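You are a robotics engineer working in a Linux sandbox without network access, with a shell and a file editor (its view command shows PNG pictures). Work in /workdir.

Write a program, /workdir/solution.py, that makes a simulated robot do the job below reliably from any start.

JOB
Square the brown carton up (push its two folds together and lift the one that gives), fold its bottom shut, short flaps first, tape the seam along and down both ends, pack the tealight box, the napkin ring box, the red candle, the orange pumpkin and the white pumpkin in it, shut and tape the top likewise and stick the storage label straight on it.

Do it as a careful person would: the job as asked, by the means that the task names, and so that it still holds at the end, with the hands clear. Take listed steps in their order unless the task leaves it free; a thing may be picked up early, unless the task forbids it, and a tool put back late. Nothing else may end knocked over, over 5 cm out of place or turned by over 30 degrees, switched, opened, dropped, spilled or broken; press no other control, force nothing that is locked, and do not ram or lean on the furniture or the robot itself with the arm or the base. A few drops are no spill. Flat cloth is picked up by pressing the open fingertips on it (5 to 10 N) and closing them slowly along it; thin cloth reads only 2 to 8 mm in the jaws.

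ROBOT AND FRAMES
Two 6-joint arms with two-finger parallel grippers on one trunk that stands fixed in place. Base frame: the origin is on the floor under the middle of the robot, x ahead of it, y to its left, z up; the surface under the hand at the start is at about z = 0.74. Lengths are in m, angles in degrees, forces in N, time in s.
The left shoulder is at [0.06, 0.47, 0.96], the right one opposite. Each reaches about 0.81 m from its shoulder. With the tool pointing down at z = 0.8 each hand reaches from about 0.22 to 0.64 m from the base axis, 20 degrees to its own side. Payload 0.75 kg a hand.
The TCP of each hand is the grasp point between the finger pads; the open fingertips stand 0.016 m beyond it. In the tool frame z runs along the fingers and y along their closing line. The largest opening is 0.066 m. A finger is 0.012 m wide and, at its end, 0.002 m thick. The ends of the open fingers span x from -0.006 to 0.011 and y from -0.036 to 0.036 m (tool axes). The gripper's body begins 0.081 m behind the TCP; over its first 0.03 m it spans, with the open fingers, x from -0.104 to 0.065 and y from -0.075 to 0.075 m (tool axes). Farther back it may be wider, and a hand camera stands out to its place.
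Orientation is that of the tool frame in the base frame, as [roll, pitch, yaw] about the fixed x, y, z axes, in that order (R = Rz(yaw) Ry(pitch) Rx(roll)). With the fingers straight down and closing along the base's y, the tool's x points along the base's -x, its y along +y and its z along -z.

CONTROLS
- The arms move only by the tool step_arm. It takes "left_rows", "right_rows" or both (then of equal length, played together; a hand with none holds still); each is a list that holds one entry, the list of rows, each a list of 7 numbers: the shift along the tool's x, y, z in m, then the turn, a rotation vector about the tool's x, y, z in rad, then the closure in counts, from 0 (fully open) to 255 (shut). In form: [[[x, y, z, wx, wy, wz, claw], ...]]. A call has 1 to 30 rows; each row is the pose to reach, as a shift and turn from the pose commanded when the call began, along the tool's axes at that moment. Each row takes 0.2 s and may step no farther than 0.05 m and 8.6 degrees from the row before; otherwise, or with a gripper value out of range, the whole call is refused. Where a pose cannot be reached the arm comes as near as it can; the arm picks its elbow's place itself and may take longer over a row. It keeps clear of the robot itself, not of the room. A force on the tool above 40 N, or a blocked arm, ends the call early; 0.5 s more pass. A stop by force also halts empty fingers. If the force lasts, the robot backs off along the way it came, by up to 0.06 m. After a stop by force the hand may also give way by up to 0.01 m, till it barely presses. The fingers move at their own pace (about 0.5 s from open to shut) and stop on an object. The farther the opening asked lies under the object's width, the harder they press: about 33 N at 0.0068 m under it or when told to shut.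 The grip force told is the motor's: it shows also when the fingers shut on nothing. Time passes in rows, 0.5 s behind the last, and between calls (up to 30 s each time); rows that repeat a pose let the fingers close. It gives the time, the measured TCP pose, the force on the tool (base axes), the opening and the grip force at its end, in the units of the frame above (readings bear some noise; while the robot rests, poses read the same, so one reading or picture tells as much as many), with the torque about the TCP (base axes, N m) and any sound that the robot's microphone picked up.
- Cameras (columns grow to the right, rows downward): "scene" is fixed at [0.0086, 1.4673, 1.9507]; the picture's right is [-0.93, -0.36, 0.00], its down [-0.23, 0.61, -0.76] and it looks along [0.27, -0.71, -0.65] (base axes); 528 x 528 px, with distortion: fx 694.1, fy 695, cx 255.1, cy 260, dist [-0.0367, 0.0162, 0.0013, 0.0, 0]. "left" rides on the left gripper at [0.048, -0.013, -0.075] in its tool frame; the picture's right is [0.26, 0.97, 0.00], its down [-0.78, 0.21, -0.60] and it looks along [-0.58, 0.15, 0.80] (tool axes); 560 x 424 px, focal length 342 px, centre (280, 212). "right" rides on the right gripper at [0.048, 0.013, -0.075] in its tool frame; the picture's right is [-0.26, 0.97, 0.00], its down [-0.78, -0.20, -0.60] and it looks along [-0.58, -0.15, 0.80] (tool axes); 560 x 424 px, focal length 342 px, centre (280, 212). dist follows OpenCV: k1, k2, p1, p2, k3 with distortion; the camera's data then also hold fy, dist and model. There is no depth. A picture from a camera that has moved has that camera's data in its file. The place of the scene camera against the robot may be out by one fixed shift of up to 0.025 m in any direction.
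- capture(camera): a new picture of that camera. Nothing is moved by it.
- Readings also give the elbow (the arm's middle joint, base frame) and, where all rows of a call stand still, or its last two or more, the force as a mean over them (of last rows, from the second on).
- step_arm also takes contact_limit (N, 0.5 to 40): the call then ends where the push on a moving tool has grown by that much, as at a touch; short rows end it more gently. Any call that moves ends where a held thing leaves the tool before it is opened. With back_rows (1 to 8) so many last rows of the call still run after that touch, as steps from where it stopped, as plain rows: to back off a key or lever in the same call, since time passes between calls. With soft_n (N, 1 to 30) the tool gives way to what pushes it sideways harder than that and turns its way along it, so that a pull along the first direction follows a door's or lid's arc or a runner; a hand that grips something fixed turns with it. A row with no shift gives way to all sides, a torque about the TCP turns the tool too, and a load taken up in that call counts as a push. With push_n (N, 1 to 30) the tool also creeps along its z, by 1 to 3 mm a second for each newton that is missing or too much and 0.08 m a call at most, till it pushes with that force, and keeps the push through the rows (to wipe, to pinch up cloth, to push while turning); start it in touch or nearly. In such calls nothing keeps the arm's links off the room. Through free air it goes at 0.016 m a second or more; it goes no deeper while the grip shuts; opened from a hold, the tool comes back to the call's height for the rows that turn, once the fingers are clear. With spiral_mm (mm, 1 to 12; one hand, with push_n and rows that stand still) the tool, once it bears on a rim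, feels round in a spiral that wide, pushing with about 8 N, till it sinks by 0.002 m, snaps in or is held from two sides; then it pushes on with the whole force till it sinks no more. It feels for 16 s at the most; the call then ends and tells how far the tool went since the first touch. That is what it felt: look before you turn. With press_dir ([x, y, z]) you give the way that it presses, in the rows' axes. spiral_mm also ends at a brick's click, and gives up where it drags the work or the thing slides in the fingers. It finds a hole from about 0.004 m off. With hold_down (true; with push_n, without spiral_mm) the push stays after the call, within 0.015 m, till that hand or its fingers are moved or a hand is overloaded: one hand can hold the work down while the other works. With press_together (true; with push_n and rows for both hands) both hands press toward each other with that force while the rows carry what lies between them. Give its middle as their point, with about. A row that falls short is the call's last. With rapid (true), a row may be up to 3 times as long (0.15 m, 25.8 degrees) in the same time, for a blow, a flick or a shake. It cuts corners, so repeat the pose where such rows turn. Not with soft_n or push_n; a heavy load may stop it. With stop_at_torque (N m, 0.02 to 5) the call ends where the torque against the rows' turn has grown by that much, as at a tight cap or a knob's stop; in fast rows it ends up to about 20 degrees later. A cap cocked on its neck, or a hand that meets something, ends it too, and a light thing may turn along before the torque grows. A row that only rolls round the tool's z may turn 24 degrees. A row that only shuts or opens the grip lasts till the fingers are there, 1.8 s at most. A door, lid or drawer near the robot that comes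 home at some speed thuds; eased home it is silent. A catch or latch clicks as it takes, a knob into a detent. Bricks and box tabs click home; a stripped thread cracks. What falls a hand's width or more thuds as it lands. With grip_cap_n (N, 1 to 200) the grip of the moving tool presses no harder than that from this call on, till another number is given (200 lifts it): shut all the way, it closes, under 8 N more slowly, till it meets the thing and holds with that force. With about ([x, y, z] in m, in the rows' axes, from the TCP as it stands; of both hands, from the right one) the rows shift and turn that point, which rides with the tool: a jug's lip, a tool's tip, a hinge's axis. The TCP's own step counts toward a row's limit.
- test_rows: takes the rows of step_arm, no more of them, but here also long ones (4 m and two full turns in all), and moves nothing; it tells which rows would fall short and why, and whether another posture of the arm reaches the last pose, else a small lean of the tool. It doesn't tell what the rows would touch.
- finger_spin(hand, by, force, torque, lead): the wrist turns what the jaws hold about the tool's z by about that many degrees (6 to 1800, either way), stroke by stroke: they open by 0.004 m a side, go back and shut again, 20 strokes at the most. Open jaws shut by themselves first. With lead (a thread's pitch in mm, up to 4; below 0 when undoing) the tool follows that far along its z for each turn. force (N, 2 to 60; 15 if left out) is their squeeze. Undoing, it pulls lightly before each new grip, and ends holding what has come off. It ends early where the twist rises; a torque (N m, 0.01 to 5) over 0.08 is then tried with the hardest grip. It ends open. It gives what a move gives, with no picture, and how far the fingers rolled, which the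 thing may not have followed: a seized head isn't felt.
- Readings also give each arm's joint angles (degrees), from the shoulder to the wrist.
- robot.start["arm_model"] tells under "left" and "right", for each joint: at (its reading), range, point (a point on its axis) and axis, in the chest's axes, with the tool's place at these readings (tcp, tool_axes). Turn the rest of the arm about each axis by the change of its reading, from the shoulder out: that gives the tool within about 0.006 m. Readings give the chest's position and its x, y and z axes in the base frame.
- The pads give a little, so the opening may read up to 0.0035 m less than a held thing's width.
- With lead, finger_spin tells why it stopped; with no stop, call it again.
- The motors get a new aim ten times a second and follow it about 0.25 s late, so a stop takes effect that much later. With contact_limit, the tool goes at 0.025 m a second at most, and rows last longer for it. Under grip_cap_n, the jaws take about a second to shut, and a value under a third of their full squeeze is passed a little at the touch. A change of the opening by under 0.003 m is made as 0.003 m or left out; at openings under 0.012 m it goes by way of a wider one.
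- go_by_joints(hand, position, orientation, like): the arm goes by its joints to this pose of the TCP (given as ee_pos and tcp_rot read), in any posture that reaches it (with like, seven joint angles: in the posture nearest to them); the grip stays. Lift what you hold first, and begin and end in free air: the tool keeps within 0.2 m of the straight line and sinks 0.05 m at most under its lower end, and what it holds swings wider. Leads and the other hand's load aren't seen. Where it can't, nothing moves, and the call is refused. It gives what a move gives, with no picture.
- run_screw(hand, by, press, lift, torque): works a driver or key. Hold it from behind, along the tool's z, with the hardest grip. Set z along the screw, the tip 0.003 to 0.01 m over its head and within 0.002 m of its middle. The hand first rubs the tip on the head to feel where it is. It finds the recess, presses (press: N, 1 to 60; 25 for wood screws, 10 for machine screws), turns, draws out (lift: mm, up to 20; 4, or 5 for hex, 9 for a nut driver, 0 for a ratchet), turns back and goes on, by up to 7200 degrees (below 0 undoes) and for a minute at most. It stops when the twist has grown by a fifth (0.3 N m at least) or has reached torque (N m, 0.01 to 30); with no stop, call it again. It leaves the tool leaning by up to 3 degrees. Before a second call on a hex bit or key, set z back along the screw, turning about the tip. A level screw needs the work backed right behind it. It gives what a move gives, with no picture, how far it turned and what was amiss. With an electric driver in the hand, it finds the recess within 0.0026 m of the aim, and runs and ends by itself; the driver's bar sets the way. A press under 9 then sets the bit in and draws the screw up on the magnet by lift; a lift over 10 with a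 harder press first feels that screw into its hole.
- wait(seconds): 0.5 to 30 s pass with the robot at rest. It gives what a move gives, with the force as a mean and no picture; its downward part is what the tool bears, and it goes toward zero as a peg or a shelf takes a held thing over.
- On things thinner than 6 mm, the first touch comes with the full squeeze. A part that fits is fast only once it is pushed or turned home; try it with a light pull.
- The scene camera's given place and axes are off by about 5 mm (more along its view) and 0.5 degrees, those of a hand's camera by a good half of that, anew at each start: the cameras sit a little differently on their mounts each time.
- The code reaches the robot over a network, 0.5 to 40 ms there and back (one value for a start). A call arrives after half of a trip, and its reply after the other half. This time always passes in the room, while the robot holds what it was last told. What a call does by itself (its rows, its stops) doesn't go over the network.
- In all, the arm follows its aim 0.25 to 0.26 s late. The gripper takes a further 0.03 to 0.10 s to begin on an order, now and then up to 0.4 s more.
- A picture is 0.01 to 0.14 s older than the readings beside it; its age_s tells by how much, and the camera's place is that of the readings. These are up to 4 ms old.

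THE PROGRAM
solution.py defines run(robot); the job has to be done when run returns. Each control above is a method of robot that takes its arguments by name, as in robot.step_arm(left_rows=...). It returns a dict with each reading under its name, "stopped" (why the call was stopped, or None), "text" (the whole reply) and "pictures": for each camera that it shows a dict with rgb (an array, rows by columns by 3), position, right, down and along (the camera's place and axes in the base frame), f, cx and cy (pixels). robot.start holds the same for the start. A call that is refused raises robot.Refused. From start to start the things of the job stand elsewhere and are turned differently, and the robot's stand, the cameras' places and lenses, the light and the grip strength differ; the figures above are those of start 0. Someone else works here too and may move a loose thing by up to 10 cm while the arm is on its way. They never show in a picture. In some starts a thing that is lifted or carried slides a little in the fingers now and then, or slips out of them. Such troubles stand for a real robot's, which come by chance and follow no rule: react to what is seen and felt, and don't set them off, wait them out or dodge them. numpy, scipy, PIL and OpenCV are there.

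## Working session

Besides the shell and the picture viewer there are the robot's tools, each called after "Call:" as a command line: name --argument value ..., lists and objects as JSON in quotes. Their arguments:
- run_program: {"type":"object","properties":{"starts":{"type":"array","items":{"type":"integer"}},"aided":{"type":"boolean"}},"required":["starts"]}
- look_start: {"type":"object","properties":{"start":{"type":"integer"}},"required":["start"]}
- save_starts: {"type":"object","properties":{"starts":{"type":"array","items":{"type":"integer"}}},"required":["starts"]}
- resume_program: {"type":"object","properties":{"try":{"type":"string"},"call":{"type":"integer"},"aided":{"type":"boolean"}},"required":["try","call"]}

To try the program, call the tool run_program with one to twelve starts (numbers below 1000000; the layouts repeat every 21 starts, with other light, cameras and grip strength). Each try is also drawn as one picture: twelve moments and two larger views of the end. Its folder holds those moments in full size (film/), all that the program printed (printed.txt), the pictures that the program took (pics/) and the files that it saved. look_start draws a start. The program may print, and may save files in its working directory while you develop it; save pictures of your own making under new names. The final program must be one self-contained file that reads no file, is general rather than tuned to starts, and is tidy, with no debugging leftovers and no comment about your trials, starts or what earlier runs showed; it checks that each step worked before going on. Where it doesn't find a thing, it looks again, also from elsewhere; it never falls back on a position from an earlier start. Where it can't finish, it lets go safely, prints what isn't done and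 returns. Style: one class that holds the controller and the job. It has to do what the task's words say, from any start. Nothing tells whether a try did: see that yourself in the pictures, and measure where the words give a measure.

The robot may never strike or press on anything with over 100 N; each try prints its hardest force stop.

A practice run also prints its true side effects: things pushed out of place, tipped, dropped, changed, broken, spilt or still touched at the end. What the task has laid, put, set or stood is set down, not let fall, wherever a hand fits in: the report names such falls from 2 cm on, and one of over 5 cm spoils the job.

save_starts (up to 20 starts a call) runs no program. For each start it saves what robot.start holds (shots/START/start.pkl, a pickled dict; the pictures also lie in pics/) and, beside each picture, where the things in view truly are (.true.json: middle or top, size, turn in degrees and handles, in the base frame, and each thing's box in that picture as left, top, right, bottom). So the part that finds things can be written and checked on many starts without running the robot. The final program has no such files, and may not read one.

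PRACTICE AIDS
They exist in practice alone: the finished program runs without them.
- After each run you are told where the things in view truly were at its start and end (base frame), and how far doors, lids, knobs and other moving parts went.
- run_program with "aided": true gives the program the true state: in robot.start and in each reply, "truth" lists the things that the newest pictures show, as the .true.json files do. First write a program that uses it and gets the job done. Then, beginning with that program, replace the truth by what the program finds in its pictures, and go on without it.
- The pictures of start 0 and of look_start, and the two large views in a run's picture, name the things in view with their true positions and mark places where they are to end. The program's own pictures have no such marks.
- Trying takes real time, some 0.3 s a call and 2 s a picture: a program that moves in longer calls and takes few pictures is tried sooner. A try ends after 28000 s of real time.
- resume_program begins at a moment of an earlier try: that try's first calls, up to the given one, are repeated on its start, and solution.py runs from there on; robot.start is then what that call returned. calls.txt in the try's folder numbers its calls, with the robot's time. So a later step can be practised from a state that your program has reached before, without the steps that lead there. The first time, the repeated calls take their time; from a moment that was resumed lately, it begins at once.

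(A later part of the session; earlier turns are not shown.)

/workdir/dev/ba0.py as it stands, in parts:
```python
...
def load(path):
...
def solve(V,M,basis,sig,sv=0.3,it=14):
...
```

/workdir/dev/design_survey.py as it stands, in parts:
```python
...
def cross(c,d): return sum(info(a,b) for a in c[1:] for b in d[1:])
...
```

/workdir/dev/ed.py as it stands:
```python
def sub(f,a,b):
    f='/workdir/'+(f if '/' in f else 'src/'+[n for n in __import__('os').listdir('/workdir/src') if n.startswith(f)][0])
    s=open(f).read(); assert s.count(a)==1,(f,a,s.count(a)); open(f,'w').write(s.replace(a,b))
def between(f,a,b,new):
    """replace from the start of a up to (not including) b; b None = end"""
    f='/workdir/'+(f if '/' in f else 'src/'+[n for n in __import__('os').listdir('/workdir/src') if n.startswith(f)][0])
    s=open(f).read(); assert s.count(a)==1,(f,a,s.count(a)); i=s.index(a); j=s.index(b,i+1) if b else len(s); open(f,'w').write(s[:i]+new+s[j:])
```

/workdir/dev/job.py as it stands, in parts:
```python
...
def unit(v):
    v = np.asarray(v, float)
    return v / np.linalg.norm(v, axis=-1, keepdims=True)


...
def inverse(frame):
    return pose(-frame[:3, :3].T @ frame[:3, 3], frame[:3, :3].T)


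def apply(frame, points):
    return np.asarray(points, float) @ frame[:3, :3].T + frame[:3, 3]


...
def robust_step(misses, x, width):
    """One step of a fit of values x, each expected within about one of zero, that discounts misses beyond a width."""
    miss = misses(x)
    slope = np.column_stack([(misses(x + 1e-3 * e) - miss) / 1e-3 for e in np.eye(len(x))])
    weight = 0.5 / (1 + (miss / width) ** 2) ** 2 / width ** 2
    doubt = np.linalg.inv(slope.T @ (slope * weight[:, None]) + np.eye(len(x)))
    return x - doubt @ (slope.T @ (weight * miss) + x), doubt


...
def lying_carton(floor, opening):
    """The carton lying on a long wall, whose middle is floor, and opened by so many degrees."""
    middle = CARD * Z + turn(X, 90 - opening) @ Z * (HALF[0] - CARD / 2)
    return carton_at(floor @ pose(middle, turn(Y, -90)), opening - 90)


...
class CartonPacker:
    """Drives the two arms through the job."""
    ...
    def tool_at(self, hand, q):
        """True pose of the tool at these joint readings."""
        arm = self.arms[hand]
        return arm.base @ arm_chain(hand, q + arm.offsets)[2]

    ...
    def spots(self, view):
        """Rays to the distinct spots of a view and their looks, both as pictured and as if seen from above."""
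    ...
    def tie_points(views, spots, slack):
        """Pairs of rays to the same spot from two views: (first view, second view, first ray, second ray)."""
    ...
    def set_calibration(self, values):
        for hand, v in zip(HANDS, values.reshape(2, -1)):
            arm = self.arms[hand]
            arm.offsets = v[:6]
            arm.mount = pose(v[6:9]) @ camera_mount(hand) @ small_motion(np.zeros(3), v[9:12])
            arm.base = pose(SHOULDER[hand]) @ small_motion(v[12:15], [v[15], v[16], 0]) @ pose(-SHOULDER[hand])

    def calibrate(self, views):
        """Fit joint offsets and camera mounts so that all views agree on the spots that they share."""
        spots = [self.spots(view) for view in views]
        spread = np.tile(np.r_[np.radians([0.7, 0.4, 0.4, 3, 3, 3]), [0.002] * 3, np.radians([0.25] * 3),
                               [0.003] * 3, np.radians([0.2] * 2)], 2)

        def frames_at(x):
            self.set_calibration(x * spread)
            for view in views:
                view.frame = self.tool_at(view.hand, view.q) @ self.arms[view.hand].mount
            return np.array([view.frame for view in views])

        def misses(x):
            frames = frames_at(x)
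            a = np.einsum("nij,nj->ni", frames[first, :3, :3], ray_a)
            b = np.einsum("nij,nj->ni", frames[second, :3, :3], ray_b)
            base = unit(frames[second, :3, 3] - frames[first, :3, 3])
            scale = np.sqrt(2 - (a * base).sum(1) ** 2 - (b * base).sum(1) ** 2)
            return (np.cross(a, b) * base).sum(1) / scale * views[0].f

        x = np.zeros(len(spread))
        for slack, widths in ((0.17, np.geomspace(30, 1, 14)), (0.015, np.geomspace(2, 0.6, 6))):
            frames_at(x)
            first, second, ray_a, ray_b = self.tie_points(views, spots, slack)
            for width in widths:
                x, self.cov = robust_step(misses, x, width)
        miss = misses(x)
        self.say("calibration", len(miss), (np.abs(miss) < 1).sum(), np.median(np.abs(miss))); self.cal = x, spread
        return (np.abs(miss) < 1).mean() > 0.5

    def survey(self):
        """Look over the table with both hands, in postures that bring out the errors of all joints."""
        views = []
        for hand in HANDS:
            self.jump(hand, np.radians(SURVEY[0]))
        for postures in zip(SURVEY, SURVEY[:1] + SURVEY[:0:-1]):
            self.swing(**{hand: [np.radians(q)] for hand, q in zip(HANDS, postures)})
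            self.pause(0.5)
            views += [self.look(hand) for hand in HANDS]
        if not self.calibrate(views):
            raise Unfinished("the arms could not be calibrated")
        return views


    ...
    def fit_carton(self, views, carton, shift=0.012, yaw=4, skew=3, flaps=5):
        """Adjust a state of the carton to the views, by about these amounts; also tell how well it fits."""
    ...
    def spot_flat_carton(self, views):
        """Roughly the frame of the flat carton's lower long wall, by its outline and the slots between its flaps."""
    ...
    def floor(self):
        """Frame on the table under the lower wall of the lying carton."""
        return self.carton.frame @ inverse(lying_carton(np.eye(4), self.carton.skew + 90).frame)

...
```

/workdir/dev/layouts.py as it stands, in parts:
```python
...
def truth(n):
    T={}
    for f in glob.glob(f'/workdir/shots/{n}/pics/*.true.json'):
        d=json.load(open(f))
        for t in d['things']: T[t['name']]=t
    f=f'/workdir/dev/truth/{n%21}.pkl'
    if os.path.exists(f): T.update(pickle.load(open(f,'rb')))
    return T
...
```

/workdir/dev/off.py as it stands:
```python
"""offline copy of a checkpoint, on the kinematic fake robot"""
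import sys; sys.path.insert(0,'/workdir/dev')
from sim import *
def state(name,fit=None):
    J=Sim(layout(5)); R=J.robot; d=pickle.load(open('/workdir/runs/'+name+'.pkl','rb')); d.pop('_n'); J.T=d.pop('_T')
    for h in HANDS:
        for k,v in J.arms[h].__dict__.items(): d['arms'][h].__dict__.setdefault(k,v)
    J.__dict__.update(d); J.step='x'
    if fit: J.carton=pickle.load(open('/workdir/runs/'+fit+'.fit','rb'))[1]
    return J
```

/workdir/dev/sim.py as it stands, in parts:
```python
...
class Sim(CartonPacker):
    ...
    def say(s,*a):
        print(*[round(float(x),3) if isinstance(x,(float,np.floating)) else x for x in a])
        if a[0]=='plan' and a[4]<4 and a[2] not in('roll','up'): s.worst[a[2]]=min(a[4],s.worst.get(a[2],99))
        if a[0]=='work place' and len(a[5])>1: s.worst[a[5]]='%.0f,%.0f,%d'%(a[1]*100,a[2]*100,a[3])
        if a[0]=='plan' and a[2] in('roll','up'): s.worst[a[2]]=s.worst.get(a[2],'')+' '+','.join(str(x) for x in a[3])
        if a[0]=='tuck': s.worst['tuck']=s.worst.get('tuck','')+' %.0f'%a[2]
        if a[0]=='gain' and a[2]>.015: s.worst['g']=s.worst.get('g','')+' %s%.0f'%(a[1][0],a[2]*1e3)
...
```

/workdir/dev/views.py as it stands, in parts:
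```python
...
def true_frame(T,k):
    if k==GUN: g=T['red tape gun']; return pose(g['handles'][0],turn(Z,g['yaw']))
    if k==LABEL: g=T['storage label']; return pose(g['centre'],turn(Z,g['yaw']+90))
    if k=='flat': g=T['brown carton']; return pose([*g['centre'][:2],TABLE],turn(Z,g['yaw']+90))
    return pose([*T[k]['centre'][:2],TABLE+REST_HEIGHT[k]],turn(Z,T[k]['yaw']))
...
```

```bash
cd /workdir/dev && cat > /tmp/c.py <<'E'
import sys; sys.path.insert(0,'/workdir/dev')
from off import *
import glob
for r in ['086_start8','090_start8','091_start8','091_start7','091_start0','090_start1','090_start4','090_start5','090_start6','087_start2','087_start3','087_start16']:
    J=state(r+'/take_stock'); x,sp=J.cal; v=(x*sp).reshape(2,-1); sd=(np.sqrt(np.diag(J.cov))*sp).reshape(2,-1)
    V=load(r)
    for w in V: w.frame=J.tool_at(w.hand,w.q)@J.arms[w.hand].mount
    S=[J.spots(w) for w in V]; f,s,ra,rb=J.tie_points(V,S,.004); F=np.array([w.frame for w in V])
    a=np.einsum('nij,nj->ni',F[f,:3,:3],ra); b=np.einsum('nij,nj->ni',F[s,:3,:3],rb); base=F[s,:3,3]-F[f,:3,3]; c=(a*b).sum(1)
    d=((a*base).sum(1)-c*(b*base).sum(1))/(1-c*c); P=F[f,:3,3]+d[:,None]*a; h=(P[:,2]-.74)*1e3
    print(r,'base',(v[:,12:15]*1e3).round(1).ravel(),np.degrees(v[:,15:17]).round(2).ravel(),'sd',(sd[0,12:15]*1e3).round(1))
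    for nm,m in (('LL',(f%2==0)&(s%2==0)),('RR',(f%2==1)&(s%2==1)),('LR',f%2!=s%2)):
        m=m&(c<.97); print('   ',nm,np.histogram(h[m],np.arange(-13,24,2))[0])
E
python /tmp/c.py 2>&1 | grep -v resumed
```

```text
086_start8 base [-1.   1.1 -1.1  1.  -1.1  1.1] [ 0.06  0.03  0.02 -0.03] sd [2.8 2.3 2.6]
    LL [ 0  5  7  5  9  3 12  2  2  3  7  1  1  2  1  1  0  3]
    RR [ 1  0  1  1  2  0  3  5  6  4  4  2  5 25 31 10  6  3]
    LR [ 0  0  0  2  0  1  0  1  0  2  2  4  2  1  7 15  3  3]
090_start8 base [-1.4  3.6  0.9  1.4 -3.6 -0.9] [-0.02  0.   -0.04 -0.  ] sd [2.8 2.3 2.6]
    LL [1 1 1 3 2 6 1 3 8 7 4 2 1 2 2 1 2 2]
    RR [ 1  1  0  4  2  4  2  5  7  4  3 11 47 22 12  7  8  5]
    LR [ 1  4  2  1  1  2  2  3  4  3  5  5 19 18  4  1  1  2]
091_start8 base [-1.1  1.1  0.6  1.1 -1.1 -0.6] [-0.1   0.    0.06 -0.  ] sd [2.8 2.4 2.6]
    LL [0 3 2 3 5 5 2 6 0 3 6 5 3 3 0 1 2 1]
    RR [ 1  2  2  3  1  2  4  8  5  5  6  3  4 35 33 14  8  4]
    LR [ 0  0  1  1  0  1  0  0  1  3  0  1  4  6 10 10 11  3]
091_start7 base [ 1.3  0.2  0.7 -1.3 -0.2 -0.7] [-0.01  0.03 -0.03 -0.03] sd [2.8 2.3 2.5]
    LL [0 1 3 2 5 4 6 7 5 5 1 5 6 5 0 0 1 0]
    RR [  0   1   2   1   4  15   8   8   7  10  10  35 105  10   7   1   2   7]
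    LR [ 0  1  5  2  4  3  5  3  2  3  6 10 73 22  2  6  1  2]
091_start0 base [ 1.8 -1.1  1.5 -1.8  1.1 -1.5] [-0.03 -0.16 -0.08  0.16] sd [2.8 2.2 2.5]
    LL [ 0  3  5  4  9 11 12 14  6 15  6 14 44 32 15  7  3  5]
    RR [ 0  3  0  3  3  8  9 33 14  3  7 10  7  5  0  0  1  2]
    LR [ 3  2  9  3 15  6 14 10  8  5  6 15 19  4  3  7  2  4]
090_start1 base [-0.1  0.4  0.4  0.1 -0.4 -0.4] [-0.    0.02 -0.03 -0.02] sd [2.8 2.3 2.5]
    LL [ 1  1  2  4  6  7 12  8  6  8  6 19 17  4  3  4  4  2]
    RR [ 2  1  4  3  4  9  3  6  6  7  4 17 11  4  1  7  2  3]
    LR [ 1  1  3  4  5  7  2  5  6  6  0 33 44  4  2  1  2  3]
090_start4 base [ 2.3 -0.7  0.1 -2.3  0.7 -0.1] [ 0.06  0.04 -0.07 -0.04] sd [2.8 2.3 2.6]
    LL [ 0  1  0  0  2  4  3 11  7  9  4  1 10  8  4  3  1  0]
    RR [2 2 2 6 1 3 4 9 5 4 1 4 6 5 3 4 1 0]
    LR [ 1  1  4  2  5  2  7  3  3  2  4  2 15 15  1  3  2  0]
090_start5 base [-0.1  1.3 -0.4  0.1 -1.3  0.4] [-0.02  0.06  0.05 -0.06] sd [2.8 2.2 2.5]
    LL [ 0  5  0  4  7 17 10  8 12  7  6 12  4  2  4  3  1  2]
    RR [ 1  3  5  5  9 10  4  7  6  7 15 53 17  7  4  6  3  4]
    LR [ 1  1  6  1 18 27  6  3  6  5  8 62  2  3  2  0  4  2]
090_start6 base [ 1.2 -1.5 -0.1 -1.2  1.5  0.1] [ 0.06 -0.02 -0.05  0.02] sd [2.8 2.3 2.5]
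    LL [ 2  3  3  6  4  3  7  7  8  8  0  3 12 17  5  6 15  5]
    RR [ 3  2  2  3 13  8 11  9  5  6  9 11 42 15  3  2  1  0]
    LR [ 0  1  2  3  3  5  7  1  2  7  7  5 45 30  4  2 10  7]
087_start2 base [ 1.5  0.9  0.  -1.5 -0.9 -0. ] [ 0.02 -0.03 -0.02  0.03] sd [2.8 2.3 2.5]
    LL [ 1  1  2  1  7  6  3  3  8  6  7  4 15  5  6  8  4  1]
    RR [ 1  1  3  4  5 10 10  6  6  5  5 17 54 29  0  3  6  2]
    LR [ 0  1  1  3  6 10  5  5  6 13  4  4 42 51 15  6  4  2]
087_start3 base [-1.2  0.5 -0.3  1.2 -0.5  0.3] [ 0.07  0.02 -0.05 -0.02] sd [2.8 2.3 2.5]
    LL [1 0 1 4 0 1 1 2 1 3 1 3 5 7 0 0 0 2]
    RR [ 4  2  3  3  3  5 14 16 14  9 10  4 28 45 18  5  6  6]
    LR [ 2  2  0  0  1  5  0  4  2  1  2  1 36 18  2  2  2  2]
087_start16 base [ 0.4  1.1  1.3 -0.4 -1.1 -1.3] [-0.14 -0.14  0.04  0.14] sd [2.8 2.2 2.5]
    LL [ 2  2  3  2  3  4  8  2  4  7  1 14 12 13  6  7  2  5]
    RR [ 1  1  1  2  8 12 22  9 11  6  4  5  4  2  1  4  0  2]
    LR [ 1  1  1  1  1  5  1  5  5  3  6 13 12  4  4  0  3  2]
```

```bash
cd /workdir/dev && cat > /tmp/c.py <<'E'
import sys; sys.path.insert(0,'/workdir/dev')
from off import *
import glob,inspect,textwrap,job
src=textwrap.dedent(inspect.getsource(CartonPacker.calibrate))
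def one(r):
    out=r
    V=load(r); T=truth(V); S={}
    for b,t in ((.003,.2),(.0012,.1),(.0002,.02)):
        J=state(r+'/take_stock'); J.say=lambda *a:None; ns={}; exec(src.replace('[0.003] * 3, np.radians([0.2] * 2)',f'[{b}]*3,np.radians([{t}]*2)'),vars(job),ns)
        J.set_calibration(np.zeros(34))
        for w in V: w.frame=J.tool_at(w.hand,w.q)@J.arms[w.hand].mount
        sp=J.spots; J.spots=lambda w:S[w.n] if w.n in S else S.setdefault(w.n,sp(w))
        ns['calibrate'](J,V)
        f,s,ra,rb=J.tie_points(V,[S[w.n] for w in V],.004); F=np.array([w.frame for w in V])
        a=np.einsum('nij,nj->ni',F[f,:3,:3],ra); b=np.einsum('nij,nj->ni',F[s,:3,:3],rb); base=F[s,:3,3]-F[f,:3,3]; c=(a*b).sum(1)
        d=((a*base).sum(1)-c*(b*base).sum(1))/(1-c*c); P=F[f,:3,3]+d[:,None]*a; h=(P[:,2]-.74)*1e3
        L=apply(inverse(true_frame(T,'flat')),P); m=(abs(L[:,0])<.13)&(L[:,1]>-.28)&(L[:,1]<-.06)&(f%2!=s%2)
        c,q=J.fit_carton(V,lying_carton(true_frame(T,'flat'),2),.004,1,0,0); e=(c.frame-lying_carton(true_frame(T,'flat'),2).frame)[:3,3]*1e3
        out+='  | n%4d h%5.1f q%.2f e%3.0f%3.0f%3.0f'%(len(f),np.median(h[m]),q,*e)
    return out
from multiprocessing import Pool
for o in Pool(2).imap(one,['086_start8','087_start8','090_start8','091_start8','091_start7','091_start0','090_start1','090_start4','090_start5','090_start6','087_start2','087_start3','087_start16']): print(o)
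E
timeout 560 python /tmp/c.py 2>&1 | grep -v resumed
```

```text
086_start8  | n 860 h161.8 q0.60 e  0  0  0  | n 863 h162.6 q0.60 e  0  0  0  | n 862 h136.2 q0.60 e  0  0  0
087_start8  | n 842 h122.7 q0.60 e  0  0  0  | n 845 h122.4 q0.60 e  0  0  0  | n 841 h122.3 q0.60 e  0  0  0
090_start8  | n 891 h  nan q0.60 e  0  0  0  | n 892 h  nan q0.60 e  0  0  0  | n 886 h  nan q0.60 e  0  0  0
091_start8  | n 877 h 12.5 q0.60 e  0  0  0  | n 868 h -1.9 q0.60 e  0  0  0  | n 871 h -2.0 q0.60 e  0  0  0
091_start7  | n1262 h 10.9 q0.60 e  0  0  0  | n1267 h 11.2 q0.60 e  0  0  0  | n1269 h 11.2 q0.60 e  0  0  0
091_start0  | n1463 h 64.0 q0.60 e  0  0  0  | n1467 h 64.3 q0.60 e  0  0  0  | n1460 h  nan q0.60 e  0  0  0
090_start1  | n1212 h 31.5 q0.60 e  0  0  0  | n1213 h 31.4 q0.60 e  0  0  0  | n1213 h 31.5 q0.60 e  0  0  0
090_start4  | n 817 h 11.4 q0.60 e  0  0  0  | n 817 h 11.3 q0.60 e  0  0  0  | n 813 h 11.3 q0.60 e  0  0  0
090_start5  | n1309 h 49.6 q0.60 e  0  0  0  | n1306 h 49.2 q0.60 e  0  0  0  | n1306 h 49.0 q0.60 e  0  0  0
090_start6  | n1501 h202.2 q0.60 e  0  0  0  | n1497 h201.8 q0.60 e  0  0  0  | n1496 h201.7 q0.60 e  0  0  0
087_start2  | n1422 h  nan q0.60 e  0  0  0  | n1422 h  nan q0.60 e  0  0  0  | n1419 h  nan q0.60 e  0  0  0
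087_start3  | n 933 h  nan q0.60 e  0  0  0  | n 934 h  nan q0.60 e  0  0  0  | n 937 h  nan q0.60 e  0  0  0
087_start16  | n1861 h  nan q0.60 e  0  0  0  | n1858 h  nan q0.60 e  0  0  0  | n1857 h  nan q0.60 e  0  0  0
```

```bash
cd /workdir/dev && cat > /tmp/c.py <<'E'
import sys; sys.path.insert(0,'/workdir/dev')
from off import *
import glob,inspect,textwrap,job
src=textwrap.dedent(inspect.getsource(CartonPacker.calibrate))
def one(r):
    out=r
    V=load(r); T=truth(V); S={}; A={w.n:w for w in load(r,999)}
    fits=[pickle.load(open(f,'rb')) for f in sorted(glob.glob(f'/workdir/runs/{r}/v/*.fit'))][1:7]
    for b,t in ((.003,.2),(.0012,.1),(.0002,.02)):
        J=state(r+'/take_stock'); J.say=lambda *a:None; ns={}; exec(src.replace('[0.003] * 3, np.radians([0.2] * 2)',f'[{b}]*3,np.radians([{t}]*2)'),vars(job),ns)
        J.set_calibration(np.zeros(34))
        for w in V: w.frame=J.tool_at(w.hand,w.q)@J.arms[w.hand].mount
        sp=J.spots; J.spots=lambda w:S[w.n] if w.n in S else S.setdefault(w.n,sp(w))
        ns['calibrate'](J,V)
        f,s,ra,rb=J.tie_points(V,[S[w.n] for w in V],.004); F=np.array([w.frame for w in V])
        a=np.einsum('nij,nj->ni',F[f,:3,:3],ra); b=np.einsum('nij,nj->ni',F[s,:3,:3],rb); base=F[s,:3,3]-F[f,:3,3]; c=(a*b).sum(1)
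        d=((a*base).sum(1)-c*(b*base).sum(1))/(1-c*c); P=F[f,:3,3]+d[:,None]*a; h=(P[:,2]-.74)*1e3
        L=apply(inverse(true_frame(T,'flat')),P); m=(abs(L[:,0])<.13)&(L[:,1]>-.28)&(L[:,1]<.1)&(f%2!=s%2)&(abs(h-12)<9)
        c,q=CartonPacker.fit_carton(J,V,lying_carton(true_frame(T,'flat'),2),.004,1,0,0); e=(c.frame-lying_carton(true_frame(T,'flat'),2).frame)[:3,3]*1e3
        for w in A.values(): w.frame=J.tool_at(w.hand,w.q)@J.arms[w.hand].mount
        Q=[CartonPacker.fit_carton(J,[A[n] for n in ns_],c_,.003,1)[1] for _,c_,ns_ in fits if ns_]
        out+='  | h%5.1f q%.2f e%3.0f%3.0f%3.0f Q%.3f'%(np.median(h[m]),q,*e,np.mean(Q))
    return out
from multiprocessing import Pool
for o in Pool(2).imap(one,['086_start8','087_start8','090_start8','091_start8','091_start7','091_start0','090_start1','087_start4','090_start5','090_start6','087_start2','087_start3','087_start16']): print(o)
E
timeout 570 python /tmp/c.py 2>&1 | grep -v resumed
```

```text
086_start8  | h 17.8 q0.52 e -6  4  3 Q0.534  | h 18.9 q0.50 e -8  3  3 Q0.527  | h 19.1 q0.50 e -8  2  3 Q0.528
087_start8  | h 14.1 q0.58 e -2  1  2 Q0.460  | h 14.0 q0.58 e -2 -1  1 Q0.454  | h 14.0 q0.58 e -2 -1  0 Q0.452
090_start8  | h 12.8 q0.62 e -3  1 -1 Q0.460  | h 13.1 q0.59 e -2 -2 -1 Q0.463  | h 14.0 q0.58 e -4 -1  0 Q0.457
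091_start8  | h 18.9 q0.53 e -5  3  5 Q0.517  | h 18.6 q0.53 e -5  4  3 Q0.518  | h 18.6 q0.52 e -6  2  3 Q0.509
091_start7  | h 12.2 q0.63 e -0 -2 -1 Q0.565  | h 12.1 q0.63 e  1 -1 -2 Q0.574  | h 12.2 q0.63 e  1 -1 -1 Q0.569
091_start0  | h 11.0 q0.57 e  8 -2 -0 Q0.560  | h 11.2 q0.57 e  7 -1 -1 Q0.560  | h 11.3 q0.57 e  8 -1 -1 Q0.553
090_start1  | h 11.1 q0.61 e -1 -2 -2 Q0.416  | h 11.1 q0.61 e -0 -2 -2 Q0.411  | h 11.2 q0.61 e -1 -2 -2 Q0.428
087_start4  | h 12.0 q0.64 e  1  0 -1 Q0.578  | h 12.1 q0.64 e  1  0 -1 Q0.575  | h 12.0 q0.64 e  1  0 -1 Q0.569
090_start5  | h  9.9 q0.63 e  1  3 -3 Q0.586  | h  9.6 q0.62 e  1  3 -3 Q0.579  | h  9.3 q0.61 e  1  3 -3 Q0.580
090_start6  | h 12.7 q0.60 e  0 -1 -1 Q0.550  | h 12.9 q0.60 e -1  0 -0 Q0.544  | h 13.0 q0.60 e -1  0 -0 Q0.536
087_start2  | h 12.9 q0.59 e  8  7 -1 Q0.542  | h 12.8 q0.57 e  7  8 -1 Q0.536  | h 12.7 q0.57 e  7  8  0 Q0.533
087_start3  | h 12.6 q0.61 e  2 -0 -0 Q0.570  | h 12.6 q0.61 e  2 -0 -0 Q0.571  | h 12.5 q0.61 e  1 -0 -0 Q0.566
087_start16  | h 10.6 q0.62 e  0 -3 -1 Q0.567  | h 10.1 q0.63 e  0 -3 -1 Q0.553  | h  9.9 q0.62 e -0 -3 -1 Q0.556
```

```bash
cd /workdir && cat src/30_see.py src/35_things.py
```

```text
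    # ---------------------------------------------------------------- finding things

    @staticmethod
    def top_view(views, frame, half, step, layer=None):
        """What the views show on a frame's xy plane, averaged: rows along y, columns along x.

        It is their log colour, or else a layer, such as how much each pixel is of a kind of colour.
        """
        xs, ys = np.meshgrid(np.arange(-half[0], half[0] + step / 2, step), np.arange(-half[1], half[1] + step / 2, step))
        points = apply(frame, np.stack([xs, ys, np.zeros_like(xs)], -1))
        total, weights = 0, 1e-9
        for view in views:
            pixels, depth = project(view, points)
            pixels = np.clip(pixels, -9, 2000).astype(np.float32)
            inside = np.minimum(cv2.distanceTransform(np.pad(view.clear, 1).astype(np.uint8), cv2.DIST_L2, 3), 30)
            rays = points - view.frame[:3, 3]
            sharpness = np.abs(rays @ frame[:3, 2]) / np.linalg.norm(rays, axis=-1) ** 2
            weight = (cv2.remap(inside[1:-1, 1:-1], pixels, None, cv2.INTER_LINEAR) * (depth > 0) * sharpness ** 4)[..., None]
            values = (layer(view) if layer else np.log(view.rgb + 6.0)).astype(np.float32)
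            total = total + weight * np.atleast_3d(cv2.remap(values, pixels, None, cv2.INTER_LINEAR, borderMode=cv2.BORDER_REPLICATE))
            weights = weights + weight
        return (total / weights).astype(np.float32), points

    def balance_colours(self, views):
        """Note how each camera renders the table, against which all colours are judged."""
        for hand, arm in self.arms.items():
            above = self.top_view([view for view in views if view.hand == hand], pose([0.5, 0, TABLE]), (0.2, 0.5), 0.004)[0]
            arm.wood = np.median(above[above[..., 0] > 1], axis=0)

    def tint(self, view, *colours):
        """How surely each pixel has one of these colours."""
        if view.tints is None:
            red, green, blue = np.moveaxis(np.log(cv2.GaussianBlur(view.rgb + 6.0, (0, 0), 0.7)) - self.arms[view.hand].wood, -1, 0)
            fits = {}
            for name, samples in COLOURS.items():
                distance = [(red - green - r) ** 2 + (blue - green - b) ** 2 + (green - np.clip(green, dark, light)) ** 2
                            for r, b, dark, light in samples]
                fits[name] = np.exp(-np.min(distance, axis=0) / 0.015) + 1e-30
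            total = sum(fits.values())
            view.tints = {name: (fit / total).astype(np.float32) for name, fit in fits.items()}
        return sum(view.tints[colour] for colour in colours)

    def spot(self, name, views, near=None, within=0):
        """Roughly where a thing lies: where the view from above best matches its coloured parts."""
        parts = SHAPES[name]
        level = TABLE + REST_HEIGHT[name]
        frame, half = (pose([0.52, 0, level]), (0.4, 0.68)) if near is None else (pose([*near[:2, 3], level]), (within + 0.2,) * 2)
        step, size = 0.003, int(max(np.abs(points).max() for _, points in parts) / 0.003) + 16
        layers = {}
        for colours in {colours for colours, _ in parts}:
            layers[colours], places = self.top_view(views, frame, half, step, lambda view: self.tint(view, *colours))
        allowed = places[..., 0] > self.table_edge - 0.03
        for other, place in self.things.items():
            if other != name:
                middle = apply(place, SHAPES[other][-1][1].mean(0))
                allowed &= np.linalg.norm((places - middle)[..., :2], axis=-1) > (0.03 if other in ITEMS else 0.08)
        if name in ITEMS:
            allowed &= np.linalg.norm(places - SHOULDER["left"], axis=-1) < 0.86
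        if near is not None:
            allowed &= np.linalg.norm(places - frame[:3, 3], axis=-1) < within
        best = (-np.inf, None)
        for yaw in [0] if name in ROUND else range(-90, 270 if name == GUN else 90, 5):
            score = 0
            for colours, layer in layers.items():
                shape = np.zeros((2 * size + 1,) * 2, np.float32)
                for points in [points for wanted, points in parts if wanted == colours]:
                    outline = (points @ turn(Z, -yaw))[:, :2] / step + size
                    cv2.fillConvexPoly(shape, cv2.convexHull(np.round(outline).astype(np.int32)), 1)
                rim = cv2.dilate(shape, np.ones((17, 17))) - cv2.dilate(shape, np.ones((3, 3)))
                score = score + cv2.filter2D(layer, -1, shape / shape.sum() - (1 + (colours == ("white",))) * rim / rim.sum())
            score = np.where(allowed, score, -1)
            if score.max() > best[0]:
                best = (score.max(), pose(places[np.unravel_index(score.argmax(), score.shape)], turn(Z, yaw)))
        return best[1], best[0]

    def edge_profiles(self, view, pixels, normals, colours):
        """How clearly an edge crosses each of the short lines that run through pixels along their normals."""
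        lines = (pixels[:, None] + np.arange(-SEARCH, SEARCH + 1)[:, None] * normals[:, None]).astype(np.float32)

        def read(layer, aside=0):
            shift = (aside * normals[:, None, ::-1] * [1, -1]).astype(np.float32)
            return cv2.remap(layer.astype(np.float32), lines + shift, None, cv2.INTER_LINEAR)

        picture = np.log(cv2.GaussianBlur(view.rgb + 15.0, (0, 0), 0.8))
        slopes = np.array([np.gradient(read(picture, aside), axis=1) for aside in (-4, -2, 0, 2, 4)])
        slope = np.linalg.norm(slopes.mean(0), axis=-1)
        strength = np.tanh(np.maximum(slope - np.linalg.norm(slopes.std(0), axis=-1) - 0.006, 0) / 0.04)
        strength *= slope >= ndimage.maximum_filter1d(slope, 3)
        if colours:
            tint = read(self.tint(view, *colours))
            strength *= 0.3 + 0.7 * np.clip(np.roll(tint, 3, axis=1) - np.roll(tint, -3, axis=1), 0, 1)
        return strength, read(cv2.erode(np.pad(view.clear[1:-1, 1:-1], 1).astype(np.uint8), np.ones((9, 9)))) > 0.99

    def fit_edges(self, views, vertices, outlines, spread):
        """Values, expected within their spread of zero, that lay a model's edges on the edges in the views.

        vertices(values) gives the model's points, outlines(view, values) its edges in a view.
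        Also tells what share of the edges was found.
        """
        free = np.diag(spread)[np.array(spread) > 0]
        x = np.zeros(len(free))
        for scale in (1.0, 0.5, 0.2):
            moved = np.array([vertices((x + step) @ free) for step in np.vstack([0 * x, 0.01 * np.eye(len(x))])])
            found = []
            for view in views:
                for lines, shares, colours in outlines(view, x @ free):
                    start, way = moved[:, lines[:, 0]], moved[:, lines[:, 1]] - moved[:, lines[:, 0]]
                    pixels, depth = project(view, start + shares * way)
                    ahead = project(view, start[0] + (shares + 0.01) * way[0])[0]
                    normals = unit((ahead - pixels[0])[:, ::-1] * [1, -1] + 1e-9)
                    inside = (depth[0] > 0.05) & (np.abs(pixels[0] - view.centre) < view.centre).all(1)
                    if inside.any():
                        found.append((((pixels[1:] - pixels[0]) * normals).sum(-1).T[inside] / 0.01,
                                      *self.edge_profiles(view, pixels[0, inside], normals[inside], colours)))
            if not found:
                return x @ free, 0.0
            slopes, strength, clear = map(np.vstack, zip(*found))
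            rows, mean, scatter = np.arange(len(slopes)), 0 * x, np.eye(len(x)) * scale ** 2
            for blur in np.geomspace(1 + 5 * scale, 1.2, 9):
                reach = np.arange(-int(2.5 * blur), int(2.5 * blur) + 1)
                nearby = np.max([np.roll(strength, k, axis=1) * np.exp(-0.5 * (k / blur) ** 2) for k in reach], axis=0)
                nearby = np.where(clear, nearby, 0.3)
                nearby[:, [0, -1]] = 0
                trials = self.dice.multivariate_normal(mean, scatter, 700)
                at = np.clip(np.round(trials @ slopes.T).astype(int) + SEARCH, 0, 2 * SEARCH)
                best = np.argsort(((x + trials) ** 2).sum(1) * 0.002 - nearby[rows, at].mean(1))[:30]
                mean, scatter = trials[best].mean(0), 1.3 * np.cov(trials[best].T) + 0.05 * scatter
            x = x + mean
        seen = clear[rows, at[best[0]]]
        return x @ free, nearby[rows, at[best[0]]][seen].sum() / (seen.sum() + 5)

    def fit_thing(self, name, views, frame, spread=(0.006, 0.006, 0.0015, 0, 0, 0.08)):
        """Shift and turn a thing's frame till its outline fits the views; also tell how well it does."""
        def placed(values):
            return frame @ small_motion(values[:3], values[3:] * (name not in ROUND))

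        def vertices(values):
            return apply(placed(values), np.vstack([points for _, points in SHAPES[name]]))

        def outlines(view, values):
            first, points = 0, vertices(values)
            for colours, part in SHAPES[name]:
                pixels = project(view, points[first:first + len(part)])[0].astype(np.float32)
                ring = first + cv2.convexHull(pixels, returnPoints=False)[:, 0]
                first += len(part)
                yield *along_lines(points, np.column_stack([ring, np.roll(ring, -1)]), 0.004), colours

        values, quality = self.fit_edges(views, vertices, outlines, spread)
        return placed(values), quality

    def fit_carton(self, views, carton, shift=0.012, yaw=4, skew=3, flaps=5):
        """Adjust a state of the carton to the views, by about these amounts; also tell how well it fits."""
        def changed(values):
            skew, height = carton.skew + values[4], TOP if carton.lower.any() else CREASE[0] + FLAP
            if carton.frame[2, 2] < 0.5:
                height = lying_carton(np.eye(4), skew + 90).frame[2, 3]
            frame = pose([*carton.frame[:2, 3], TABLE + height] + values[:3], turn(Z, values[3]) @ carton.frame[:3, :3])
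            return carton_at(frame, skew, carton.upper + values[5:], carton.lower)

        def vertices(values):
            return np.vstack([apply(frame, corners(-half, half)) for frame, half in carton_solids(changed(values))])

        def outlines(view, values):
            points = vertices(values)
            lines, shares = along_lines(points, np.vstack([BLOCK_EDGES + k for k in range(0, len(points), 8)]), 0.012)
            spots = points[lines[:, 0]] * (1 - shares) + points[lines[:, 1]] * shares
            shown = ~hidden(view.frame[:3, 3], spots, carton_solids(changed(values)))
            yield lines[shown], shares[shown], None

        values, quality = self.fit_edges(views, vertices, outlines, [shift, shift, 0.003, yaw, skew, *np.ones(4) * flaps])
        return changed(values), quality

    def find_table_edge(self, views):
        """The x at which the table begins."""
        wood, places = self.top_view(views, pose([0.28, 0, TABLE]), (0.14, 0.55), 0.003, lambda view: self.tint(view, "wood"))
        share = wood[..., 0].mean(0)
        return places[0, np.cumsum(share - 0.55).argmin(), 0]

    def spot_flat_carton(self, views):
        """Roughly the frame of the flat carton's lower long wall, by its outline and the slots between its flaps."""
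        picture, places = self.top_view(views, pose([0.45, 0.0, TABLE + 0.012]), (0.38, 0.56), 0.002)
        picture = cv2.GaussianBlur(picture, (0, 0), 0.8)
        slopes = np.stack([cv2.Sobel(picture, -1, 1, 0), cv2.Sobel(picture, -1, 0, 1)], -1)
        xs, ys = np.meshgrid(*[np.arange(-0.29, 0.291, 0.002)] * 2)
        best = (-np.inf, None)
        for yaw in range(-40, 41):
            axes = turn(Z, yaw)[:2, :2]
            x, y = np.moveaxis(np.stack([xs, ys], -1) @ axes, -1, 0)
            x, y = np.abs(x), y - 0.085
            ends = (np.abs(x - 0.14) < 0.004) & (np.abs(y + 0.085) < 0.205)
            folds = (x < 0.14) & ((np.abs(np.abs(y + 0.085) - 0.205) < 0.004) | (np.abs(y + 0.05) < 0.006) & (x > 0.055))
            score = sum(cv2.filter2D(np.tanh(np.linalg.norm(slopes @ axis, axis=-1) / 0.4), -1, lines.astype(float))
                        for axis, lines in zip(axes.T, (ends, folds)))
            if score.max() > best[0]:
                place = places[np.unravel_index(score.argmax(), score.shape)]
                best = (score.max(), pose([*place[:2], TABLE], turn(Z, yaw)) @ pose([0, 0.085, 0]))
        return best[1]

    # ---------------------------------------------------------------- taking things

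    def resting(self, name, frame):
        """Where a thing comes to rest under a frame: on the table, or on the carton's floor."""
        frame = pose([*frame[:2, 3], TABLE + REST_HEIGHT[name]], aim(Z, frame[:3, 1]))
        return pose(FLOOR * self.inside(frame) * Z) @ frame

    def recognise(self, name, views, near=None, within=0.13):
        """Note where a thing lies, if the views show it clearly."""
        frame, match = self.spot(name, views, near, within)
        frame, quality = self.fit_thing(name, views, self.resting(name, frame))
        self.report_thing(name, frame, match, quality)
        if match > LEAST_MATCH.get(name, 0.4) and quality > 0.25:
            self.things[name] = frame
            return True
        return False

    def locate(self, hand, name):
        """Look for a thing where it was last seen, then from other sides, then all over the table."""
        last = self.things.get(name)
        views = []
        for where in ((0, 62, 0.3), (35, 55, 0.38), (-35, 55, 0.38)) if last is not None else ():
            views.append(self.view_of(hand, apply(last, SHAPES[name][-1][1].mean(0)), *where))
            if self.recognise(name, views, last):
                return
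        self.rest(OTHER[hand])
        views = [self.view_of(hand, np.array([x, -SIDE[hand] * y, TABLE]), 0, 62, 0.4)
                 for x, y in ((0.35, 0.45), (0.58, 0.42), (0.58, 0.15), (0.35, 0.15))]
        if not self.recognise(name, views):
            raise Unfinished(f"the {name} is not to be seen")

    def come_to(self, hand, name, approach):
        """Find a thing and approach it, again if it has moved meanwhile; gives the plan that approach() made."""
        for _ in range(3):
            self.locate(hand, name)
            plan = approach()
            self.settle(hand)
            frame, quality = self.fit_thing(name, [self.look(hand)], self.things[name])
            self.report_thing(name, frame, 0, quality)
            if quality > 0.25 and gap(frame, self.things[name])[0] < 0.008:
                return plan
        raise Unfinished(f"the {name} does not stay where it is seen")

    def grasp(self, hand, name, force):
        """Shut a hand on a thing."""
        arm, widths = self.arms[hand], HELD_WIDTH.get(name, ITEM_WIDTH)
        self.claw(6, force, **{hand: SHUT})
        self.say("grasp", name, arm.width, self.reply[f"{hand}_finger_force"])
        if not widths[0] < arm.width < widths[1]:
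            self.claw(**{hand: OPEN})
            raise Unfinished(f"the fingers miss the {name}")
        arm.holds, arm.grip = name, inverse(self.tool(hand)) @ self.things.pop(name)

    def release(self, hand, width=0.066):
        """Open a hand, and note where what it held now lies."""
        arm = self.arms[hand]
        self.things[arm.holds] = self.resting(arm.holds, self.tool(hand) @ arm.grip)
        arm.holds, arm.load, arm.point = None, None, TIP * Z
        self.claw(3, 200, **{hand: closure(width)})

    def set_down(self, hand):
        """Lay what a hand holds on a free part of the table."""
        arm = self.arms[hand]

        def lower(x, y, yaw):
            place = pose([x, -SIDE[hand] * y, TABLE + 0.023], turn(Z, yaw) @ turn(Y, 55 * (arm.holds == LABEL)))
            return [pose(height * Z) @ place @ inverse(arm.grip) for height in (0.1, 0.03 * (arm.holds == LABEL))]

        spots = itertools.product((0.45, 0.37, 0.53), (0.35, 0.45, 0.25, 0.15), range(0, 360, 45))
        path = self.begin(hand, lower, list(spots), self.room("table")).path
        self.move(0.06, **{hand: path[1]})
        self.release(hand)
        self.move(**{hand: path[0]})
```

```bash
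cd /workdir/dev && cat > /tmp/d.py <<'E'
import sys; sys.path.insert(0,'/workdir/dev')
from off import *
for r in ['090_start8','091_start7','091_start0','090_start1','090_start4','090_start5','090_start6','087_start3']:
    J=state(r+'/take_stock'); V=load(r)
    for w in V: w.frame=J.tool_at(w.hand,w.q)@J.arms[w.hand].mount
    S=[J.spots(w) for w in V]; f,s,ra,rb=J.tie_points(V,S,.003); F=np.array([w.frame for w in V])
    a=np.einsum('nij,nj->ni',F[f,:3,:3],ra); b=np.einsum('nij,nj->ni',F[s,:3,:3],rb); base=F[s,:3,3]-F[f,:3,3]; c=(a*b).sum(1)
    d=((a*base).sum(1)-c*(b*base).sum(1))/(1-c*c); P=F[f,:3,3]+d[:,None]*a; h=(P[:,2]-.74)*1e3
    L=apply(inverse(J.floor()),P); m=(abs(L[:,0])<.135)&(abs(h-12)<9)&(c<.95)
    print(r,*['%d:%d(%.1f)'%(y*100,k.sum(),np.median(h[k])) for y in np.arange(-.28,.12,.04) for k in [m&(abs(L[:,1]-y-.02)<.02)] if k.sum()>3])
E
python /tmp/d.py 2>&1 | grep -v resumed
```

```text
090_start8 -7:90(12.3)
091_start7 -24:4(10.1) -20:6(11.1) -16:12(11.8) -12:12(11.9) -7:138(12.3) 0:8(10.2) 4:6(8.5) 8:15(6.6)
091_start0 -7:78(12.3)
090_start1 -7:136(10.9)
090_start4 -7:39(13.0)
090_start5 -16:6(11.0) -12:4(10.5) -7:132(10.0) 4:4(6.5) 8:9(5.8)
090_start6 -7:115(12.8) 8:4(6.0)
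087_start3 -16:13(13.6) -12:4(14.9) -7:94(12.8)
```

```bash
cd /workdir/dev && python - <<'E'
from ed import *
between('20','    def calibrate(self, views):','    def survey(self):','''    def calibrate(self, views):
        """Fit joint offsets and camera mounts so that all views agree on the spots that they share.

        The spots on the flat carton, whose height is known, settle the depth.
        """
        spots = [self.spots(view) for view in views]
        spread = np.tile(np.r_[np.radians([0.7, 0.4, 0.4, 3, 3, 3]), [0.002] * 3, np.radians([0.25] * 3),
                               [0.003] * 3, np.radians([0.2] * 2)], 2)

        def frames_at(x):
            self.set_calibration(x * spread)
            for view in views:
                view.frame = self.tool_at(view.hand, view.q) @ self.arms[view.hand].mount
            return np.array([view.frame for view in views])

        def sightings(x):
            frames = frames_at(x)[np.array(ties[:2])]
            eyes, rays = frames[..., :3, 3], np.einsum("knij,knj->kni", frames[..., :3, :3], ties[2:])
            return unit(eyes[1] - eyes[0]), rays, eyes + rays * (TABLE + 3 * CARD - eyes[..., 2:]) / rays[..., 2:]

        def misses(x):
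            base, rays, hits = sightings(x)
            aside = (np.cross(*rays) * base).sum(1) / np.sqrt(2 - ((rays * base).sum(2) ** 2).sum(0))
            return np.r_[aside, ((hits[1] - hits[0]) * base).sum(1)[on_card]] * views[0].f

        x, on_card = np.zeros(len(spread)), []
        for slack, widths in ((0.17, np.geomspace(30, 1, 14)), (0.015, np.geomspace(2, 0.6, 6))):
            frames_at(x)
            ties = self.tie_points(views, spots, slack)
            for width in widths:
                x = robust_step(misses, x, width)
        hits = sightings(x)[2]
        hits = apply(inverse(self.spot_flat_carton(views)), hits)
        on_card = (np.abs(hits[0] + 0.16 * Y) < [0.15, 0.12, 1]).all(1) & (np.linalg.norm(hits[1] - hits[0], axis=1) < 0.02)
        for width in np.geomspace(3, 0.6, 8):
            x = robust_step(misses, x, width)
        miss = misses(x)
        self.say("calibration", len(miss), (np.abs(miss) < 1).sum(), np.median(np.abs(miss)), on_card.sum())
        return (np.abs(miss) < 1).mean() > 0.5

''')
sub('00','''    doubt = np.linalg.inv(slope.T @ (slope * weight[:, None]) + np.eye(len(x)))
    return x - doubt @ (slope.T @ (weight * miss) + x), doubt''','''    return x - np.linalg.solve(slope.T @ (slope * weight[:, None]) + np.eye(len(x)), slope.T @ (weight * miss) + x)''')
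E
grep -n robust_step ../src/*.py
cat > /tmp/c.py <<'E'
import sys; sys.path.insert(0,'/workdir/dev')
from off import *
import glob
def one(r):
    out=r
    V=load(r); T=truth(V); A={w.n:w for w in load(r,999)}
    fits=[pickle.load(open(f,'rb')) for f in sorted(glob.glob(f'/workdir/runs/{r}/v/*.fit'))][1:7]
    J=state(r+'/take_stock'); O=[]; J.say=lambda *a:O.append(a)
    J.calibrate(V)
    c,q=CartonPacker.fit_carton(J,V,lying_carton(true_frame(T,'flat'),2),.004,1,0,0); e=(c.frame-lying_carton(true_frame(T,'flat'),2).frame)[:3,3]*1e3
    for w in A.values(): w.frame=J.tool_at(w.hand,w.q)@J.arms[w.hand].mount
    Q=[CartonPacker.fit_carton(J,[A[n] for n in ns_],c_,.003,1)[1] for _,c_,ns_ in fits if ns_]
    return out+' q%.2f e%3.0f%3.0f%3.0f Q%.3f'%(q,*e,np.mean(Q))+str([round(float(x),2) for x in O[0][1:]])
from multiprocessing import Pool
for o in Pool(2).imap(one,['086_start8','087_start8','090_start8','091_start8','091_start7','091_start0','090_start1','087_start4','090_start5','090_start6','087_start2','087_start3','087_start16']): print(o)
E
timeout 570 python /tmp/c.py 2>&1 | grep -v resumed
```

```text
../src/00_head.py:219:def robust_step(misses, x, width):
../src/20_calib.py:99:                x = robust_step(misses, x, width)
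../src/20_calib.py:104:            x = robust_step(misses, x, width)
086_start8 q0.60 e -3  1 -1 Q0.578[995.0, 728.0, 0.27, 93.0]
087_start8 q0.63 e -2  1 -1 Q0.456[1003.0, 750.0, 0.27, 125.0]
090_start8 q0.63 e -2  0 -2 Q0.468[1071.0, 816.0, 0.26, 160.0]
091_start8 q0.62 e -1  1 -0 Q0.595[1078.0, 810.0, 0.3, 137.0]
091_start7 q0.62 e  1 -3 -1 Q0.579[1530.0, 1195.0, 0.21, 312.0]
091_start0 q0.59 e  9 -2 -2 Q0.555[1676.0, 1301.0, 0.27, 186.0]
090_start1 q0.62 e -0 -2 -1 Q0.422[1432.0, 1116.0, 0.24, 184.0]
087_start4 q0.66 e  1  0 -1 Q0.568[978.0, 671.0, 0.35, 74.0]
090_start5 q0.64 e  1  3 -0 Q0.592[1556.0, 1228.0, 0.22, 182.0]
090_start6 q0.59 e  0 -1 -2 Q0.550[1707.0, 1329.0, 0.21, 186.0]
087_start2 q0.59 e  8  6 -2 Q0.546[1710.0, 1417.0, 0.22, 298.0]
087_start3 q0.60 e  2 -0 -2 Q0.573[1164.0, 873.0, 0.26, 187.0]
087_start16 q0.64 e  0 -3 -0 Q0.569[1991.0, 1613.0, 0.17, 81.0]
```

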